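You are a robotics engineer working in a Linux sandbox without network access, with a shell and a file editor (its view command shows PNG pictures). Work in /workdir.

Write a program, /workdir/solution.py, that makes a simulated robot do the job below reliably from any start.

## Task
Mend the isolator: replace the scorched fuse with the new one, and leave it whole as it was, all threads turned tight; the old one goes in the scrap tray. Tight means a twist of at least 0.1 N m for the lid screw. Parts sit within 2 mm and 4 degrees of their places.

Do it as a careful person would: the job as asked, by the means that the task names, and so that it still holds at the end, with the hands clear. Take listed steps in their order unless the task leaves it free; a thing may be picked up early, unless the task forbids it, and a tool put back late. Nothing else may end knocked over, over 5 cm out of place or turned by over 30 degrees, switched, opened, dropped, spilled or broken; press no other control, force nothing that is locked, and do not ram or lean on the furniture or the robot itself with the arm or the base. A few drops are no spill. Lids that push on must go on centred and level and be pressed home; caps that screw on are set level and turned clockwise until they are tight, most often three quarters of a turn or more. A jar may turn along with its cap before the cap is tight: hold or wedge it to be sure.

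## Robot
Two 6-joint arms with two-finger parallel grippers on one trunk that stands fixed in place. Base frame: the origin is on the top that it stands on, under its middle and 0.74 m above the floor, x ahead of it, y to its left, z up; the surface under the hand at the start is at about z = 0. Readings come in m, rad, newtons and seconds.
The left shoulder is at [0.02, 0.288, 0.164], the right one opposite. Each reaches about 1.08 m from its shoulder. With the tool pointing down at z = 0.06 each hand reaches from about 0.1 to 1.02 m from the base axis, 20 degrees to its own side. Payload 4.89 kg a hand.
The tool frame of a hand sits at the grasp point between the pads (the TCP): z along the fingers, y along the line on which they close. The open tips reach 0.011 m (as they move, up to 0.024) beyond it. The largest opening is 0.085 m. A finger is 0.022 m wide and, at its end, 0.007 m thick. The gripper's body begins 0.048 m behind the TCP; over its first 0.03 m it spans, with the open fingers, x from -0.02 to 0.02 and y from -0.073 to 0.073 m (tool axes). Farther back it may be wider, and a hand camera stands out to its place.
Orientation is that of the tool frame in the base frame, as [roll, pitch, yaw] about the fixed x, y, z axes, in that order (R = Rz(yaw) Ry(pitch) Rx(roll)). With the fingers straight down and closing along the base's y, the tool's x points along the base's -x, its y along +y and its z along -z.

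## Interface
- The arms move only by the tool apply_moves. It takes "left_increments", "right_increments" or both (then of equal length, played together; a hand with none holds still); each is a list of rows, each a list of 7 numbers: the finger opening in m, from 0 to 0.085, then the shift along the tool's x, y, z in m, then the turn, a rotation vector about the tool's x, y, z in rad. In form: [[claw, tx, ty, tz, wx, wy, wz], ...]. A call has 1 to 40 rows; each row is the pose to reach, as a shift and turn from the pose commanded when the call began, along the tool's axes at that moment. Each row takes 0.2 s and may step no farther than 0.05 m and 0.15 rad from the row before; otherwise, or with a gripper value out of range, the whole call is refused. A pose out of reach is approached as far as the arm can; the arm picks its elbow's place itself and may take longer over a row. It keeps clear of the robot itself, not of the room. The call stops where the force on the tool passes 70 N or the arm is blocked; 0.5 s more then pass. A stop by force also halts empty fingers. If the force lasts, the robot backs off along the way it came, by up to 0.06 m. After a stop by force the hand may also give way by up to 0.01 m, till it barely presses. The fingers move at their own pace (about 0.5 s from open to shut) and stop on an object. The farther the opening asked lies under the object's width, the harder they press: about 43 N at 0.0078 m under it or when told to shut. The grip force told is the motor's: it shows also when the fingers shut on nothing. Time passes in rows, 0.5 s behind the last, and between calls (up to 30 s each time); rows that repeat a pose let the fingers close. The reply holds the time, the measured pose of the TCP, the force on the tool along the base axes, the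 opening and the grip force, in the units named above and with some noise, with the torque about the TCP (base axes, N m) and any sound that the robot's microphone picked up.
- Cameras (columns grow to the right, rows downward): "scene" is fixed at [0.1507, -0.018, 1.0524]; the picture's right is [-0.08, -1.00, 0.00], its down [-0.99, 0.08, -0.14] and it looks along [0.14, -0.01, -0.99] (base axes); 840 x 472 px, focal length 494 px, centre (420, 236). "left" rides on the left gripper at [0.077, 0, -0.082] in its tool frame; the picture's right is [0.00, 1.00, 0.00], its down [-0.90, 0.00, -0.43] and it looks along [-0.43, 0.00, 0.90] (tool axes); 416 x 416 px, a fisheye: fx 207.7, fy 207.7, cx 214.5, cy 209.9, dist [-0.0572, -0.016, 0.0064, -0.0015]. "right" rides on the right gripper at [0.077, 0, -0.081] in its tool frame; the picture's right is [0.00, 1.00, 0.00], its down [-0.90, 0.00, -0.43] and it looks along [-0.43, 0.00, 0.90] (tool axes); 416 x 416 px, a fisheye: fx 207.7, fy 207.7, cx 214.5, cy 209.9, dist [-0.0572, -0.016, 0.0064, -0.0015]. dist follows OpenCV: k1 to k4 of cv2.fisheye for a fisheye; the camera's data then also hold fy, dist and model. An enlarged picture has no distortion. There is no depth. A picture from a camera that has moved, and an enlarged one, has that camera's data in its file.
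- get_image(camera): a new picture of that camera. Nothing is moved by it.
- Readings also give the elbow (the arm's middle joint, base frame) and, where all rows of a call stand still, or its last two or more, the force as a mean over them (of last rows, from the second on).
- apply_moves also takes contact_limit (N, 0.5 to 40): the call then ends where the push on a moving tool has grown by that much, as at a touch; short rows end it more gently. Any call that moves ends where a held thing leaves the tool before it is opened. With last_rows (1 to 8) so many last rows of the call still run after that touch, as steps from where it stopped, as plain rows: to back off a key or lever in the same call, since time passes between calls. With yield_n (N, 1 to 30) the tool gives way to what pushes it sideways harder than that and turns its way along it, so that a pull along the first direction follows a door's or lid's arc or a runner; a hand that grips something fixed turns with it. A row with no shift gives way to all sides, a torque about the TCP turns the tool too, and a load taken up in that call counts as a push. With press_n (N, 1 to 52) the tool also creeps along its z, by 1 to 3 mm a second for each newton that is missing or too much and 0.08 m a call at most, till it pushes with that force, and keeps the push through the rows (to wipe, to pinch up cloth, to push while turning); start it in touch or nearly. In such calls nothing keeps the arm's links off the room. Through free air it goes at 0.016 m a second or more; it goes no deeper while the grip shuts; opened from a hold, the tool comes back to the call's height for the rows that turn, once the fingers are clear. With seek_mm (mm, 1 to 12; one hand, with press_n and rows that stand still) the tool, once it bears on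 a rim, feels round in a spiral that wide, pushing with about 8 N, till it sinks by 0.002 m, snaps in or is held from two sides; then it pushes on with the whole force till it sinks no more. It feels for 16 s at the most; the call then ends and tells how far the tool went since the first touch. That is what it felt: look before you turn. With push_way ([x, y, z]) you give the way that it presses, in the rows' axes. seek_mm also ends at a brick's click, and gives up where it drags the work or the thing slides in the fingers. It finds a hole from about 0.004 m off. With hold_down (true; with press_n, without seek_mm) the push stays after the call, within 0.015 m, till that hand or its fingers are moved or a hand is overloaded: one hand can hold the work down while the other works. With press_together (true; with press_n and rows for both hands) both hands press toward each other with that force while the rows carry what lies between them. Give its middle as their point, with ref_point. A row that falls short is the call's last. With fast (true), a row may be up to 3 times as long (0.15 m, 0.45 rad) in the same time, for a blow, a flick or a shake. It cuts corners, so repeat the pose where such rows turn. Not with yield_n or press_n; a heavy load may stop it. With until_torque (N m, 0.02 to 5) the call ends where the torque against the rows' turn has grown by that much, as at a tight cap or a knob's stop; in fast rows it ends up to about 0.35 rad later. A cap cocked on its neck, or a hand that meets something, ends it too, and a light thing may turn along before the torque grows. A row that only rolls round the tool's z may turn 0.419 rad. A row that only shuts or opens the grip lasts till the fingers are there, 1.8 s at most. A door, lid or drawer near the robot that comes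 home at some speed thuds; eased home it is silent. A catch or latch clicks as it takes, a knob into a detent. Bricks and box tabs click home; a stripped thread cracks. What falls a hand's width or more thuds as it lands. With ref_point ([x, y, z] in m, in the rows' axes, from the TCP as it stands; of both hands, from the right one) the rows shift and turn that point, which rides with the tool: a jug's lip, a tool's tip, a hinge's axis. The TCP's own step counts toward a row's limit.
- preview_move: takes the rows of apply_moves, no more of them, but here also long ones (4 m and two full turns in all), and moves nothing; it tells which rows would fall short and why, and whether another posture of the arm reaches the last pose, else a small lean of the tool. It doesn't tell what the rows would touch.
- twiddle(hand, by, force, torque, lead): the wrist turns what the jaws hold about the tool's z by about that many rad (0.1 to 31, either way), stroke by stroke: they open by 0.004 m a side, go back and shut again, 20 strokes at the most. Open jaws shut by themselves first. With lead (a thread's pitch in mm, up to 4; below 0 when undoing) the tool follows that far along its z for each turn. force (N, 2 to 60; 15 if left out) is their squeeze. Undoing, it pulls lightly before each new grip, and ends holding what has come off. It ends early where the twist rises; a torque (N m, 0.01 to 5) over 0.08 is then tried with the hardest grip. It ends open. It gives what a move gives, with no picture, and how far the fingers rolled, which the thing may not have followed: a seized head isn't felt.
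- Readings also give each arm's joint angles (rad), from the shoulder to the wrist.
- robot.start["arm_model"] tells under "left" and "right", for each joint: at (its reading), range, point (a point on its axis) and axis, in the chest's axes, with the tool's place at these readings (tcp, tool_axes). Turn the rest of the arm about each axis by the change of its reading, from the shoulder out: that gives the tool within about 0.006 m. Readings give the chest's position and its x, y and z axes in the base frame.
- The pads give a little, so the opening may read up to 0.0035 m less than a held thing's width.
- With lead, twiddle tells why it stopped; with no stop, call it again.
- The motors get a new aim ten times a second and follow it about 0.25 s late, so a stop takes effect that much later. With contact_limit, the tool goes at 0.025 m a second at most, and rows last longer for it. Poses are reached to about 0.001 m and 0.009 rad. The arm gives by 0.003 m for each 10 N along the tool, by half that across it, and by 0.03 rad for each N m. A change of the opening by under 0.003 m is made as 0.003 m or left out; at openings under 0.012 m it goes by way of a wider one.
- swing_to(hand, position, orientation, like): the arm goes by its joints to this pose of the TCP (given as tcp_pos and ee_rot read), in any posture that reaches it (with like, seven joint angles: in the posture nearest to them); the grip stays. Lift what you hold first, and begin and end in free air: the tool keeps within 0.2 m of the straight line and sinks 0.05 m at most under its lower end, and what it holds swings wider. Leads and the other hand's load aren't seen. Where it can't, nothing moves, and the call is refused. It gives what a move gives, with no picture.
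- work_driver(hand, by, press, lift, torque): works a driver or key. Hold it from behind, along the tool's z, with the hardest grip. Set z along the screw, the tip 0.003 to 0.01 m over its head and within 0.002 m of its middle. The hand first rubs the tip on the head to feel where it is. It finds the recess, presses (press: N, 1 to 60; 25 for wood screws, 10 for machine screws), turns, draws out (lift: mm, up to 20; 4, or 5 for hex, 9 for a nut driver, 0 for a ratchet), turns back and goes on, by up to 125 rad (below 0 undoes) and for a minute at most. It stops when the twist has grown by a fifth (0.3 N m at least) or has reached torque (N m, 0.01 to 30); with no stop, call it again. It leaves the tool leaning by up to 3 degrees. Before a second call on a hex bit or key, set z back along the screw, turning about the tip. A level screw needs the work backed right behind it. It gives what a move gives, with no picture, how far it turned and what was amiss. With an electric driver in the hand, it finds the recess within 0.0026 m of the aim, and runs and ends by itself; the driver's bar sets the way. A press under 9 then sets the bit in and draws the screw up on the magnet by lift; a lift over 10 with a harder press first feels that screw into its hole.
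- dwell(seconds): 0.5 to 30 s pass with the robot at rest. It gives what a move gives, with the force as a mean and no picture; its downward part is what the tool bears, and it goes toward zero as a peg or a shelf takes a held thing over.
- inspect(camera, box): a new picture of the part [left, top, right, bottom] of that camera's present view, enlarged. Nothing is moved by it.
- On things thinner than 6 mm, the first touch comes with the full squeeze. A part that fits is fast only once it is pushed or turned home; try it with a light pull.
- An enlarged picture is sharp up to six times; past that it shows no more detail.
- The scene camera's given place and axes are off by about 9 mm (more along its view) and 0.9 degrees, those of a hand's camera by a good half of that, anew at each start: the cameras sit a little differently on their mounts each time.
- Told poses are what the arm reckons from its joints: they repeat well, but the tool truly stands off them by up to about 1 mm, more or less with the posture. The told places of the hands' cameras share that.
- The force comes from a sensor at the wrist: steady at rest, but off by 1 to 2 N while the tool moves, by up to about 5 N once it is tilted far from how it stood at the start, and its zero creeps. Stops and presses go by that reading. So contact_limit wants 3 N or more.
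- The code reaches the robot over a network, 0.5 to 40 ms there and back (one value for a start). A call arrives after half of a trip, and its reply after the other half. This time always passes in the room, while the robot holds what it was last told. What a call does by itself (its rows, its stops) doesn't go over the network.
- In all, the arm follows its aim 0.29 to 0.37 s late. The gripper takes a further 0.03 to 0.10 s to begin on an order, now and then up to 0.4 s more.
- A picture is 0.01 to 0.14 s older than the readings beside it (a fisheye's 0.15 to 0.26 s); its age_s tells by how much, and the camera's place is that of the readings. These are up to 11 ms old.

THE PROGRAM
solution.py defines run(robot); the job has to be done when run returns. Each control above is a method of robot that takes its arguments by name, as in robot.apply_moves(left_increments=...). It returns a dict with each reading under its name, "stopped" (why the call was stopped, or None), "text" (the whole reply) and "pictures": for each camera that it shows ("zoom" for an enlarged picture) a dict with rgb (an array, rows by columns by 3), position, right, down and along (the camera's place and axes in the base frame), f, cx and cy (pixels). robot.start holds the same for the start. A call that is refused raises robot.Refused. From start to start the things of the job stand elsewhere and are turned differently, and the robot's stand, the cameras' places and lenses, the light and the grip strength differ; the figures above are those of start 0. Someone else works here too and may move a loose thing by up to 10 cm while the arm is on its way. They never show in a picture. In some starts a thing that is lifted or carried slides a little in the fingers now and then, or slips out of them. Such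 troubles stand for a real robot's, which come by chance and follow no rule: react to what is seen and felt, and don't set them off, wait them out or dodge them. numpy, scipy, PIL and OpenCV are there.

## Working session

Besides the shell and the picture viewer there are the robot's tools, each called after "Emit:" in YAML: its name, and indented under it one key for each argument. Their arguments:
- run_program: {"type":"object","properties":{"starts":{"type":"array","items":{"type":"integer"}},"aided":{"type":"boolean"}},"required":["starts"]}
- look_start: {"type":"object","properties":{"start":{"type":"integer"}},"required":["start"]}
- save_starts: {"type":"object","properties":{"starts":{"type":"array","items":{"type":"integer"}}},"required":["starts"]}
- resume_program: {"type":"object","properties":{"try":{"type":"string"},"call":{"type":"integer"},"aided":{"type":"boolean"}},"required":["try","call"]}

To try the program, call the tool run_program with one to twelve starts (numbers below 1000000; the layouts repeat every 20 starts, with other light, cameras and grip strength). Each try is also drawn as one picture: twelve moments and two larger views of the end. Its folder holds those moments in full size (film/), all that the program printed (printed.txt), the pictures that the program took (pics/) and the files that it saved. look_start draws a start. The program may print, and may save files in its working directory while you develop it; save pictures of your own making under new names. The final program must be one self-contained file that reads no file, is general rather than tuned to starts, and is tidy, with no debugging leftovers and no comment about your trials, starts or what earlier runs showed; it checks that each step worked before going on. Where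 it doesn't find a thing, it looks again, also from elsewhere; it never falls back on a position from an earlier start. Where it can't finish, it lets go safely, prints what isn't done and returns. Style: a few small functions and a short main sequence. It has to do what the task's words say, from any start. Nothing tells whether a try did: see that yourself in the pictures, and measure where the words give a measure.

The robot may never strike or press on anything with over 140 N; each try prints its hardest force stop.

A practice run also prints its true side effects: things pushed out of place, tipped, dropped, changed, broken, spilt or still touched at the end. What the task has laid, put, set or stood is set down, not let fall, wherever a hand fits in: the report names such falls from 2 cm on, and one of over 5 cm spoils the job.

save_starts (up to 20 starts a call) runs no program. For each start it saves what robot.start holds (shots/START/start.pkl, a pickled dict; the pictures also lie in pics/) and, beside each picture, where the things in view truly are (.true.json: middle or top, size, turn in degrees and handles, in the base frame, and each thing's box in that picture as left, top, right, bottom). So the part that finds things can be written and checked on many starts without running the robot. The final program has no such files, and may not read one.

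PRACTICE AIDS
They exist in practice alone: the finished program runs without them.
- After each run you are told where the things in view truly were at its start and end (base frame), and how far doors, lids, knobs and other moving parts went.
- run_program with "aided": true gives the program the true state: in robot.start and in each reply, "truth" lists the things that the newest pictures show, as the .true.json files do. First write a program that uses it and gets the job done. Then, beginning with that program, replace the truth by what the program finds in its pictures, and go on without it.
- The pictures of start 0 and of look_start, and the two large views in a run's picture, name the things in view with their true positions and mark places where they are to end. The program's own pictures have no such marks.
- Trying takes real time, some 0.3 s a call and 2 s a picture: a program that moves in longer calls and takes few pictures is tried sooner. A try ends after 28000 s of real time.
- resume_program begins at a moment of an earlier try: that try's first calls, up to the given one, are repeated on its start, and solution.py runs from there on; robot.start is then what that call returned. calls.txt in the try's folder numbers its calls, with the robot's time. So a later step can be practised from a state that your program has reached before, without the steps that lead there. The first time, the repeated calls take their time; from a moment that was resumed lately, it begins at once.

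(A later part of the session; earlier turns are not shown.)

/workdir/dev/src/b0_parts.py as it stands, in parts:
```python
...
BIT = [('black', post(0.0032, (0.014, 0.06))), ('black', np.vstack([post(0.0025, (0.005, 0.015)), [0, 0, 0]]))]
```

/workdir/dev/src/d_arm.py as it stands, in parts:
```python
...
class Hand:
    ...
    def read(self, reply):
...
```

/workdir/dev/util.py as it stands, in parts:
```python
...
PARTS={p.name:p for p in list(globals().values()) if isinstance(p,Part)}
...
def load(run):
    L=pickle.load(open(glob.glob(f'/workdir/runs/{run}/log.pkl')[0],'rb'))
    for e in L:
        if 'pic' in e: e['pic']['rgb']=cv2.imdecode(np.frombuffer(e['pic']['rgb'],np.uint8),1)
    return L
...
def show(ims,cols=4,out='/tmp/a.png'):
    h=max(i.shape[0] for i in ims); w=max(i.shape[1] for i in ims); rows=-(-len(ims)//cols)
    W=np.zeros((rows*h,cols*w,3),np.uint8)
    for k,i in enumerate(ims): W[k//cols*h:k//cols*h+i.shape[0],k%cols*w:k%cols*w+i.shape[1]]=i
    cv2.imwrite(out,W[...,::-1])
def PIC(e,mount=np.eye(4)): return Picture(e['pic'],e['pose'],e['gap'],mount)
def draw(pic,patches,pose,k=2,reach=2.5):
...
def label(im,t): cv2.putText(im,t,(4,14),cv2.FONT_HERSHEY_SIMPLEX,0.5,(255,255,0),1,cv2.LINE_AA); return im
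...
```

Emit:
run_program:
  starts: [0]
  aided: true

```text
start 0: the program ran to its end; ended at 604 s after 366 calls; force stops 0; side effects: none; picture: runs/027_start0/film.png
truly, at the start (base frame, m): isolator middle [0.219, -0.066, 0.026], turned -84.0 degrees; isolator lid middle [0.225, -0.065, 0.059], turned -84.0 degrees; new fuse middle [0.46, -0.15, 0.011], turned -80.0 degrees; lid screw middle [0.216, 0.023, 0.049], turned -84.0 degrees; lid screw middle [0.235, -0.152, 0.049], turned -84.0 degrees; orange service plug middle [0.231, -0.113, 0.057], turned -84.0 degrees; scrap top [0.37, 0.185, 0.004], turned -88.0 degrees; electric cross screwdriver middle [0.434, -0.406, 0.159], turned -72.0 degrees; way bar (green end pushed in: it drives in; red: o middle [0.429, -0.407, 0.108], slid to 0.005 (shut -0.005, open 0.005); leaflet middle [0.692, -0.159, 0.133], turned -90.0 degrees; electric cross screwdriver shaft middle [0.435, -0.406, 0.055], turned to -0.0 degrees (shut 0.0, open 360.0); tool block middle [0.435, -0.405, 0.035], turned -72.0 degrees; fuse rest middle [0.4, -0.255, 0.009], turned -87.0 degrees; scrap tray middle [0.37, 0.185, 0.011], turned -88.0 degrees; screw stand middle [0.315, -0.255, 0.009], turned -92.0 degrees
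truly, at the end (base frame, m): isolator middle [0.219, -0.065, 0.026], turned -85.0 degrees; isolator lid middle [0.226, -0.065, 0.059], turned -85.0 degrees; new fuse middle [0.223, -0.034, 0.027], turned -85.0 degrees; lid screw middle [0.218, 0.023, 0.049], turned 110.0 degrees; lid screw middle [0.234, -0.152, 0.049], turned -119.0 degrees; orange service plug middle [0.23, -0.112, 0.057], turned -85.0 degrees; scorched fuse middle [0.37, 0.186, 0.015], turned -88.0 degrees; scrap top [0.37, 0.185, 0.004], turned -88.0 degrees; electric cross screwdriver middle [0.433, -0.407, 0.159], turned -72.0 degrees; way bar (green end pushed in: it drives in; red: o middle [0.429, -0.409, 0.108], slid to 0.005 (shut -0.005, open 0.005); electric cross screwdriver shaft middle [0.434, -0.408, 0.055], turned to 1883.9 degrees (shut 0.0, open 360.0); tool block middle [0.435, -0.408, 0.035], turned -72.0 degrees; fuse rest middle [0.4, -0.255, 0.009], turned -87.0 degrees; screw stand middle [0.315, -0.255, 0.009], turned -92.0 degrees; leaflet middle [0.692, -0.159, 0.133], turned -90.0 degrees
truly, parts that move: way bar (green end pushed in: it drives in; red: o slides from -5 (shut) to 5 (open) mm: 5 at the start, -5 to 5 on the way, 5 at the end; electric cross screwdriver shaft turns from 0 (shut) to 360 (open) degrees: -0 at the start, -0 to 5118.7 on the way, 1883.9 at the end
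-0.5  0.   6.2] [-0.17  0.07  0.52]
   sight lid [-0.4686  0.9619] [-0.5   0.75  0.75]
   gauge screwdriver [0.1  0.94 0.94] [1.9 1.1 0.2] [1.6 1.3 0. ]
   [310 t517] stopped in row 7 (right hand): CONTACT; the commanded pose now lies on the row's line, as far along as the tool got
   lid touch [-0.3039 -0.9605 -1.4938]
   tip [0.4233 1.4095 0.0008] 0.7908607264352572
   sight lid [-0.1662  0.1014] [0.03 0.77 0.76]
   [316 t522] stopped in row 5 (right hand): CONTACT; the commanded pose now lies on the row's line, as far along as the tool got
   touch [-0.3149 -0.16    5.8005]
   run [-0.2149  0.14    5.3005] [-0.3 -0.6  5.9] [-0.23  0.16 -0.02]
   run [-0.3111 -0.0956  4.502 ] [-0.2 -0.7  5.9] [-0.23  0.19 -0.01]
   run [-0.1149 -0.16    3.8005] [-0.3 -0.1  6.3] [-0.3   0.21 -0.04]
   run [-0.2149  0.04    3.0005] [-0.2  0.   5.8] [-0.25  0.14 -0.04]
   run [-0.3111 -0.0956  2.402 ] [-0.4 -0.4  6. ] [-0.21  0.13 -0.03]
   run [-0.1444  0.0314  1.1012] [-0.3  0.8  0.6] [ 0.06  0.1  -0.04]
   [323 t531] heard: click
   run [-0.026   0.3353  0.9998] [-0.5  0.4  5.6] [-0.14  0.04  0.47]
   sight tool block [-0.1353 -0.8428] [-0.04  0.77  0.96]
   [329 t542] stopped in row 6 (right hand): CONTACT; the commanded pose now lies on the row's line, as far along as the tool got
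   stow [-0.0121  0.807  59.4997] [-1.5  1.1 -3.8]
   sight lid [1.0746 0.332 ] [-0.74  0.6   0.71]
   gauge screwdriver [0.17 0.92 0.87] [0.8 2.9 0.1] [2.3 1.8 0.8]
   [335 t551] stopped in row 7 (right hand): CONTACT; the commanded pose now lies on the row's line, as far along as the tool got
   lid touch [ 0.0961  0.9324 -3.0419]
   tip [-0.2881 -0.1498 -0.0003] 0.7910877835587036
   sight lid [-0.1251 -0.0104] [0.04 0.55 0.72]
   sight tool block [-0.1344  0.1552] [0.07 0.77 0.96]
   stow [ 0.0297 -0.2223  6.6996] [-1.4  1.2 -2.4]
== press the plug home 345 565
   sight lid [0.1535 0.267 ] [-0.03  0.93  0.94]
   sight plug [0.2716 0.0422] [-0.14  1.    0.96]
grasp        [356 t584] r p[ 0.3709 -0.07    0.0585] F[-0.3 -0.3  0.2] M[ 0.02 -0.03  0.  ] gap 0.016
   gauge plug [0.42 0.58 0.58] [-0.1  1.3 -0.1] [-0.1  1.3 -0.1]
   settled [ 0.1051 -0.0867 29.2026]
   [361 t591] stopped in row 7 (right hand): CONTACT; the commanded pose now lies on the row's line, as far along as the tool got
   touched [-0.3061  0.2302 15.0026] [-1.   0.1 -1.5]
   pressed [-0.7565  0.2086  2.3063] [-3.4  0.4  1.9]
   [363 t596] heard: snap
   pushed [-0.1126  0.7992 -1.9974] [-13.8  -5.3  47.7]
== done 366 604
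```

View /workdir/runs/027_start0/film.png

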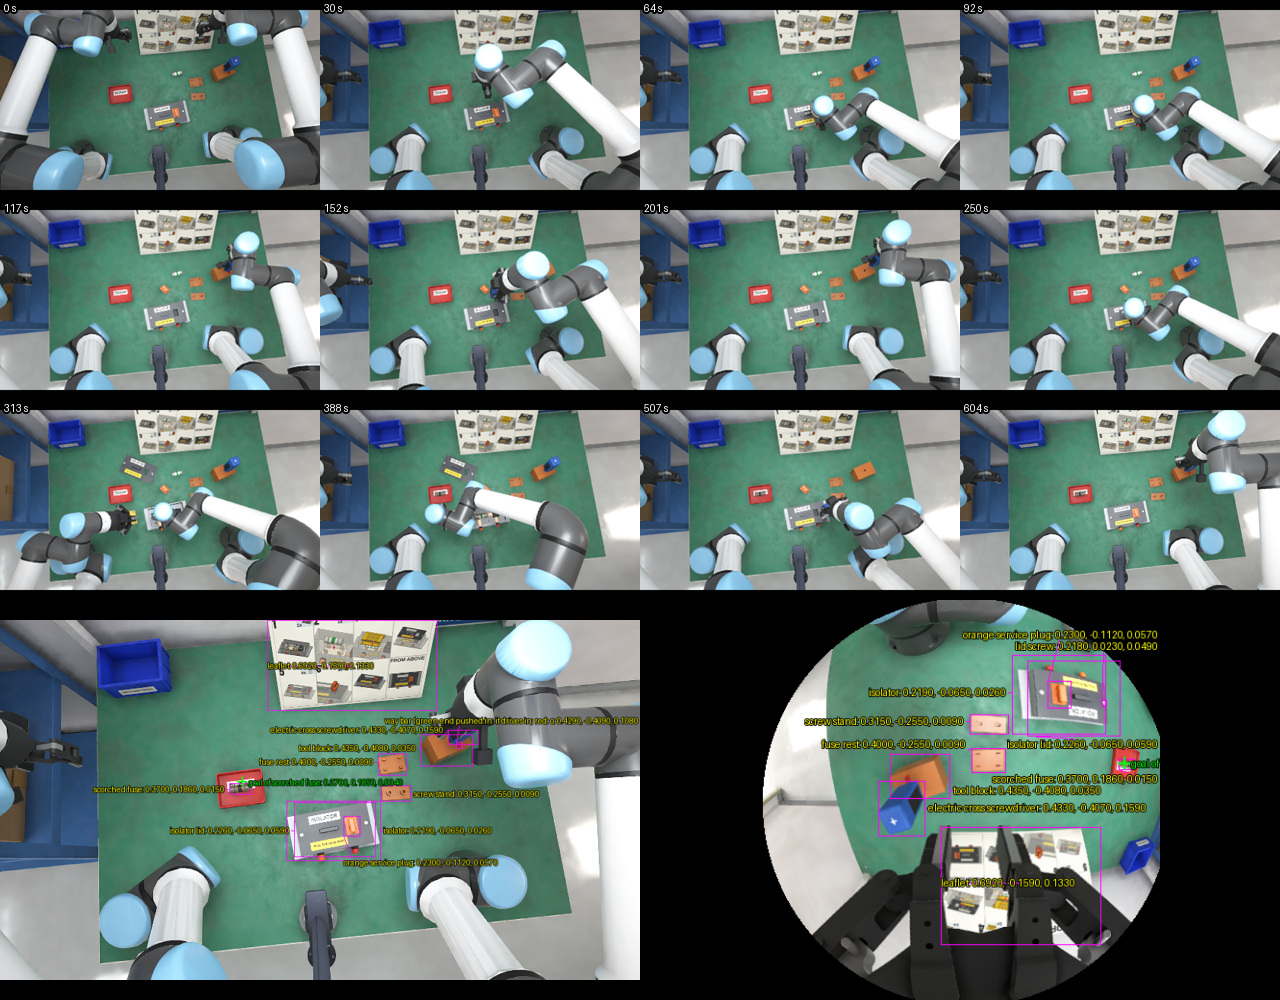

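```bash
cd /workdir; cat > dev/pr.sh <<'E'
#!/bin/bash
sed -e 's/np.float64//g' -e 's/; the commanded pose now.*//' -e 's/stopped in row [0-9]* //' /workdir/runs/$1/printed.txt | cut -c1-${2:-150}
E
chmod +x dev/pr.sh; dev/pr.sh 027_start0 | grep -v CONTACT | head -170
```

```text
== find the things 0 0
   spot lid (array([ 0.2213, -0.0621,  0.046 ]), (-84.50000000000001)) 0.780148011209843
   spot screwdriver in its block (array([ 0.433, -0.401,  0.   ]), (107.0)) 0.9553631280692916
   cal [-0.1779  0.2292 -0.2073] [-4.5467  0.1966 -0.0872] 0.23537296424444776
   spot screwdriver in its block (array([ 0.435, -0.403,  0.   ]), (107.0)) 0.9325409043186205
   spot scrap tray (array([0.366, 0.182, 0.   ]), (91.99999999999999)) 0.9607227444648743
   spot new fuse (array([ 0.4595, -0.1522,  0.    ]), (99.0)) 0.9234608834504988
== pull the plug 24 51
   sight lid [-0.1468 -0.2511] [-0.07  0.71  0.77]
grasp        [32 t66] r p[ 0.2307 -0.1127  0.0886] F[-1.   1.3  0.6] M[ 0.05 -0.1  -0.01] gap 0.016
hold touch   [38 t78] l p[ 0.2215 -0.0242  0.0978] F[ 0.8  0.6 -0.2] M[-0.17  0.08 -0.1 ] gap 0.0
    [0.5845 0.1549 2.992 ]
   [40 t83] heard: pop
   gauge plug [0.66 0.61 0.61] [-0.3  1.4  0. ] [-0.3  1.4  0. ]
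   settled [ 0.2245 -0.1194 13.9023]
   touched [-0.2377  0.1366 -0.2977] [-0.8  0.3  0.1]
== undo the lid screws 52 104
   sight screwdriver [ 0.0828 -3.6183] [0.96 0.81 0.98]
grasp        [61 t119] r p[ 0.4335 -0.4062  0.2008] F[-0.4  0.7  0.2] M[-0.08 -0.16  0.02] gap 0.042
   gauge screwdriver [0.18 0.94 0.94] [1.1 1.3 0.1] [1.2 1.4 0.2]
   [70 t145] heard: click
bar          [70 t145] l p[ 0.277  -0.0959  0.2345] F[ 2.1  0.  -0.9] M[-0.1   0.07 -0.15] gap 0.0852
   sight lid [ 0.182  -0.1111] [0.01 0.63 0.68]
   gauge screwdriver [0.9  0.74 0.76] [-0.6  2.   0. ] [-0.5  1.9  0. ]
   lid touch [ 0.3964  0.0427 -1.7865]
   tip [ 0.9617 -0.2258  0.0012] 0.78772189377263
   sight lid [0.4269 0.0614] [0.01 0.58 0.7 ]
   touch [-0.0552 -0.0852  2.3047]
   run [0.1454 0.2397 1.2017] [ 0.  -0.2  5.8] [-0.15  0.01 -0.06]
   run [0.1832 0.407  2.5028] [-0.4 -0.2 10.2] [-0.2   0.08 -0.08]
   run [0.1146 0.4359 4.1013] [-0.3 -0.7  9.8] [-0.14 -0.02 -0.06]
   run [-0.1168  0.307   4.9028] [-0.4 -0.4  5.3] [-0.1  -0.04 -0.07]
   run [-0.0168  0.307   4.9028] [-0.7 -0.4  5.5] [-0.11 -0.03 -0.06]
   run [-0.2481  0.4017  4.9022] [-0.1 -0.1  5.3] [-0.15  0.01 -0.08]
   sight lid [0.2732 0.5518] [0.01 0.78 0.77]
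   gauge screwdriver [0.11 0.77 0.74] [1.7 3.  0.7] [4.  1.4 1.6]
   lid touch [-0.1939 -0.494  -3.1469]
   tip [-0.1142 -0.2845  0.0007] 0.7913224619283096
   sight lid [-0.056   0.2456] [0.01 0.79 0.76]
   touch [-0.3464 -0.77    0.9005]
   run [-0.2464 -0.87    1.4005] [-1.1 -0.8  8.7] [-0.24 -0.04 -0.07]
   run [-0.0464 -0.77    3.1005] [-1.4 -0.6  8.8] [-0.22 -0.06 -0.08]
   run [-0.4045 -0.9133  4.8002] [-0.7  0.3  5.5] [-0.02 -0.13 -0.06]
   run [-0.209  -0.3758  4.8001] [-1.2 -1.9  9. ] [-0.43  0.1  -0.04]
   run [-0.209  -0.3758  4.8001] [-1.2 -1.1  7.8] [-0.35  0.06 -0.05]
   sight tool block [-0.3356 -4.4804] [1.18 0.77 0.96]
   stow [-1.0401  0.8009 59.2012] [-1.   0.8 -3.6]
   sight lid [-0.4432 -0.8981] [-0.02  0.6   0.7 ]
   gauge screwdriver [0.13 0.87 0.87] [1.1 2.3 0.1] [4.  0.  1.3]
   lid touch [-0.2417  0.8524 -3.064 ]
   tip [0.4429 0.1226 0.0002] 0.7870451419242626
   sight lid [-0.4057  0.1222] [0.08 0.56 0.73]
   sight tool block [-0.0048 -0.2804] [0.04 0.77 0.96]
   stow [-0.5854  0.5888  6.6944] [-1.8  1.1 -3.1]
== take the lid off 135 231
   sight lid [-0.4436 -0.6175] [-0.01  0.75  0.91]
grasp        [144 t247] r p[ 0.2258 -0.0763  0.0816] F[-0.1  0.6  0.5] M[-0.09 -0.21  0.06] gap 0.012
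   gauge lid [0.03 0.68 0.63] [-0.9  0.8 -1. ] [-0.9  1.  -1.3]
   settled [-0.3607  0.2701 14.1164]
   touched [-0.29   -0.0382 -0.4069] [-0.9 -0.4 -1.7]
== take the guard off 155 265
   sight isolator [1.0172 0.4726] [-0.11  0.57  0.9 ]
grasp        [163 t277] r p[ 0.2233 -0.0359  0.0554] F[-0.8 -0.3 -0.8] M[ 0.03 -0.12  0.02] gap 0.044
   gauge guard [0.22 0.83 0.82] [-0.   1.3  0.4] [-0.   1.3  0.4]
   settled [ 0.5673  0.5827 13.557 ]
   touched [ 0.1494  0.3421 -1.5439] [-1.   0.   0.6]
== put the scorched fuse in the scrap tray 174 294
   sight isolator [ 0.0168 -0.2729] [0.05 0.55 0.87]
grasp        [182 t305] r p[ 0.2221 -0.0366  0.0431] F[-2.1 -0.1  0.4] M[-0.05 -0.15  0.02] gap 0.0216
hold touch   [188 t318] l p[0.2138 0.0415 0.0756] F[ 0.2  0.5 -0.6] M[-0.12 -0.01 -0.04] gap 0.0
    [-0.4307  0.7005  0.792 ]
   [190 t322] heard: pop
   sight scrap tray [4.0665 2.6258] [0.13 0.72 0.47]
   gauge scorched fuse [0.32 0.33 0.08] [-0.5  0.3 -0.3] [10.  -9.4 -3.4]
   settled [-1.1493  0.5118 13.5973]
   touched [ 0.1662  0.3188 -0.5032] [-1.2 -1.   0.6]
== press the new fuse in 206 348
   sight isolator [-0.2127 -0.3085] [-0.04  0.58  0.9 ]
   sight new fuse [0.6172 1.1743] [1.36 0.82 0.95]
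grasp        [216 t363] r p[ 0.4604 -0.1512  0.0263] F[-1.  -0.6  0.7] M[ 0.07 -0.18  0.01] gap 0.0212
   gauge new fuse [0.12 0.32 0.2 ] [-0.7  1.4 -1.2] [ 8.9 -8.6  1.1]
   settled [ 0.0678  0.0972 15.903 ]
   touched [-0.0322  0.2972  7.203 ] [-1.   0.9 -1.2]
   pressed [0.0678 0.2972 6.703 ] [-2.9 -2.3  9. ]
   [223 t376] heard: snap
   pushed [-0.2266  1.0449 -2.6976] [-4.8 -6.7 38.8]
== put the guard back 225 379
   sight isolator [ 0.033  -0.0163] [0.06 0.6  0.9 ]
   sight guard [-0.1263  0.3151] [-0.21  0.78  0.97]
grasp        [235 t393] r p[0.2302 0.1499 0.0262] F[-0.6 -0.3  0.7] M[ 0.04 -0.1   0.  ] gap 0.044
   gauge guard [0.53 0.45 0.45] [-0.5  1.5  0.5] [-0.5  1.6  0.6]
   settled [-0.7101  0.6555 16.2029]
   touched [ 0.2199 -0.041  -0.2971] [-0.4 -0.4  0.2]
   pressed [ 0.5143  0.811  -0.2961] [-3.6 -2.7  9.5]
== put the lid back 246 410
   sight isolator [0.0507 0.0734] [0.   0.62 0.9 ]
   sight lid [ 0.0667 -0.0229] [0.24 0.75 0.49]
grasp        [256 t424] r p[0.505  0.0617 0.0349] F[-1.5 -1.   0.1] M[ 0.17 -0.26  0.01] gap 0.012
   gauge lid [0.19 0.6  0.63] [ 0.6  1.  -0.8] [ 0.5 -0.2  1.1]
   settled [-0.029  -0.0966 17.8133]
   touched [-0.0099  0.1054  0.0133] [-0.9 -0.4 -1.3]
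   pressed [ 0.018   0.0562 -1.053 ] [-1.8 -1.5  6.5]
== tighten the lid screws 267 441
   sight screwdriver [ 0.8366 -1.0748] [-0.19  0.87  0.98]
grasp        [274 t455] r p[ 0.4321 -0.4045  0.2004] F[-1.2  0.5  2.9] M[-0.05 -0.2   0.02] gap 0.042
   gauge screwdriver [0.1  0.57 0.67] [1.2 4.4 0.1] [3.4 2.6 1.1]
   [283 t482] heard: click
bar          [283 t482] l p[ 0.3231 -0.0958  0.2346] F[-2.7  0.2 -1. ] M[-0.18 -0.1   0.04] gap 0.0852
   sight lid [ 0.6404 -0.1212] [0.14 0.61 0.7 ]
   gauge screwdriver [0.25 0.41 0.42] [-5.   5.8 -1.7] [-5.2  5.8 -1.8]
   lid touch [ 0.8585  0.7889 -3.4967]
   tip [ 1.0712 -1.0081  0.0005] 0.7869592598117997
   sight lid [-0.2827 -0.3303] [0.04 0.56 0.73]
   touch [-1.305   0.7279  6.0932]
   run [-1.205   0.8279  5.5932] [-1.5  0.9  6.1] [-0.28  0.09 -0.07]
   run [-1.3561  0.3102  4.5914] [-1.1  0.7  6.2] [-0.27  0.12 -0.08]
   run [-0.9561  0.5102  3.9914] [-1.3  0.6  6.3] [-0.25  0.07 -0.07]
   run [-1.0561  0.4102  2.8914] [-1.   0.7  7. ] [-0.28  0.11 -0.08]
   run [-0.9188  0.5031  2.0917] [-1.2  0.5  5.1] [-0.25  0.15 -0.08]
   [304 t510] heard: click
   run [-0.6728  0.5818  0.8914] [-0.5  0.   6.2] [-0.17  0.07  0.52]
   sight lid [-0.4686  0.9619] [-0.5   0.75  0.75]
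   gauge screwdriver [0.1  0.94 0.94] [1.9 1.1 0.2] [1.6 1.3 0. ]
   lid touch [-0.3039 -0.9605 -1.4938]
   tip [0.4233 1.4095 0.0008] 0.7908607264352572
   sight lid [-0.1662  0.1014] [0.03 0.77 0.76]
   touch [-0.3149 -0.16    5.8005]
   run [-0.2149  0.14    5.3005] [-0.3 -0.6  5.9] [-0.23  0.16 -0.02]
   run [-0.3111 -0.0956  4.502 ] [-0.2 -0.7  5.9] [-0.23  0.19 -0.01]
   run [-0.1149 -0.16    3.8005] [-0.3 -0.1  6.3] [-0.3   0.21 -0.04]
   run [-0.2149  0.04    3.0005] [-0.2  0.   5.8] [-0.25  0.14 -0.04]
   run [-0.3111 -0.0956  2.402 ] [-0.4 -0.4  6. ] [-0.21  0.13 -0.03]
   run [-0.1444  0.0314  1.1012] [-0.3  0.8  0.6] [ 0.06  0.1  -0.04]
   [323 t531] heard: click
   run [-0.026   0.3353  0.9998] [-0.5  0.4  5.6] [-0.14  0.04  0.47]
   sight tool block [-0.1353 -0.8428] [-0.04  0.77  0.96]
   stow [-0.0121  0.807  59.4997] [-1.5  1.1 -3.8]
   sight lid [1.0746 0.332 ] [-0.74  0.6   0.71]
   gauge screwdriver [0.17 0.92 0.87] [0.8 2.9 0.1] [2.3 1.8 0.8]
   lid touch [ 0.0961  0.9324 -3.0419]
   tip [-0.2881 -0.1498 -0.0003] 0.7910877835587036
   sight lid [-0.1251 -0.0104] [0.04 0.55 0.72]
   sight tool block [-0.1344  0.1552] [0.07 0.77 0.96]
   stow [ 0.0297 -0.2223  6.6996] [-1.4  1.2 -2.4]
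== press the plug home 345 565
   sight lid [0.1535 0.267 ] [-0.03  0.93  0.94]
   sight plug [0.2716 0.0422] [-0.14  1.    0.96]
grasp        [356 t584] r p[ 0.3709 -0.07    0.0585] F[-0.3 -0.3  0.2] M[ 0.02 -0.03  0.  ] gap 0.016
   gauge plug [0.42 0.58 0.58] [-0.1  1.3 -0.1] [-0.1  1.3 -0.1]
   settled [ 0.1051 -0.0867 29.2026]
   touched [-0.3061  0.2302 15.0026] [-1.   0.1 -1.5]
   pressed [-0.7565  0.2086  2.3063] [-3.4  0.4  1.9]
   [363 t596] heard: snap
   pushed [-0.1126  0.7992 -1.9974] [-13.8  -5.3  47.7]
== done 366 604
```

```bash
cd /workdir; python3 - <<'E'
import json,glob
for s in range(20):
    seen={}
    for f in glob.glob(f'shots/{s}/**/*.true.json',recursive=True):
        d=json.load(open(f)); 
        for t in (d if isinstance(d,list) else d.get('things',[])): seen[t['name']]=t
    b=[t for n,t in seen.items() if 'way bar' in n]
    d=[t for n,t in seen.items() if n=='electric cross screwdriver']
    print(s,[ (t.get('now'),t['centre']) for t in b],[ (t['yaw'],t['centre']) for t in d], sorted(n[:8] for n in seen) if s==0 else len(seen))
E
```

```text
0 [(0.005, [0.429, -0.407, 0.108])] [(-72.0, [0.434, -0.406, 0.159])] ['electric', 'electric', 'fuse res', 'isolator', 'isolator', 'leaflet', 'lid scre', 'new fuse', 'orange s', 'scrap', 'scrap tr', 'screw st', 'tool blo', 'way bar ']
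1 [(0.005, [0.215, -0.464, 0.108])] [(-105.0, [0.219, -0.465, 0.159])] 14
2 [(0.005, [0.323, -0.44, 0.108])] [(-98.0, [0.327, -0.441, 0.159])] 14
3 [(0.005, [0.286, -0.427, 0.108])] [(-119.0, [0.29, -0.429, 0.159])] 15
4 [(0.005, [0.2, -0.509, 0.108])] [(-89.0, [0.205, -0.509, 0.159])] 14
5 [(0.005, [0.321, -0.479, 0.108])] [(-93.0, [0.325, -0.479, 0.159])] 15
6 [(0.005, [0.306, -0.481, 0.108])] [(-72.0, [0.31, -0.48, 0.159])] 13
7 [] [(-73.0, [0.306, -0.442, 0.159])] 12
8 [(0.005, [0.359, -0.537, 0.108])] [(-110.0, [0.364, -0.539, 0.159])] 14
9 [] [] 10
10 [] [(-109.0, [0.238, -0.466, 0.159])] 11
11 [(0.005, [0.266, -0.484, 0.108])] [(-91.0, [0.27, -0.484, 0.159])] 15
12 [(0.005, [0.24, -0.429, 0.108])] [(-114.0, [0.244, -0.431, 0.159])] 14
13 [(0.005, [0.371, -0.464, 0.108])] [(-52.0, [0.375, -0.461, 0.159])] 14
14 [] [] 9
15 [(0.005, [0.416, -0.461, 0.108])] [(-77.0, [0.421, -0.46, 0.159])] 13
16 [(0.005, [0.207, -0.452, 0.108])] [(-109.0, [0.211, -0.453, 0.159])] 11
17 [(0.005, [0.347, -0.413, 0.108])] [(-91.0, [0.351, -0.413, 0.159])] 13
18 [(0.005, [0.367, -0.43, 0.108])] [(-92.0, [0.371, -0.43, 0.159])] 14
19 [(0.005, [0.249, -0.454, 0.108])] [(-118.0, [0.253, -0.456, 0.159])] 12
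```

```bash
cd /workdir/dev; cat > v1.py <<'E'
exec(open('util.py').read())
import sys
L=load(sys.argv[1]); kinds=sys.argv[2].split(',')
ims=[]
for i,e in enumerate(L):
    if e.get('kind') in kinds and (len(sys.argv)<4 or e.get('part') in sys.argv[3].split(',')):
        p=PIC(e,e['mount']); pa=PARTS[e['part']].patches if e.get('part') else BIT
        ims.append(label(cv2.resize(draw(p,pa,e['guess']),(330,330),interpolation=cv2.INTER_AREA),f"{i} {e.get('kind')} {e.get('part')}"))
show(ims,6)
E
python3 v1.py 027_start0 gauge
```

```text
(no output)
```

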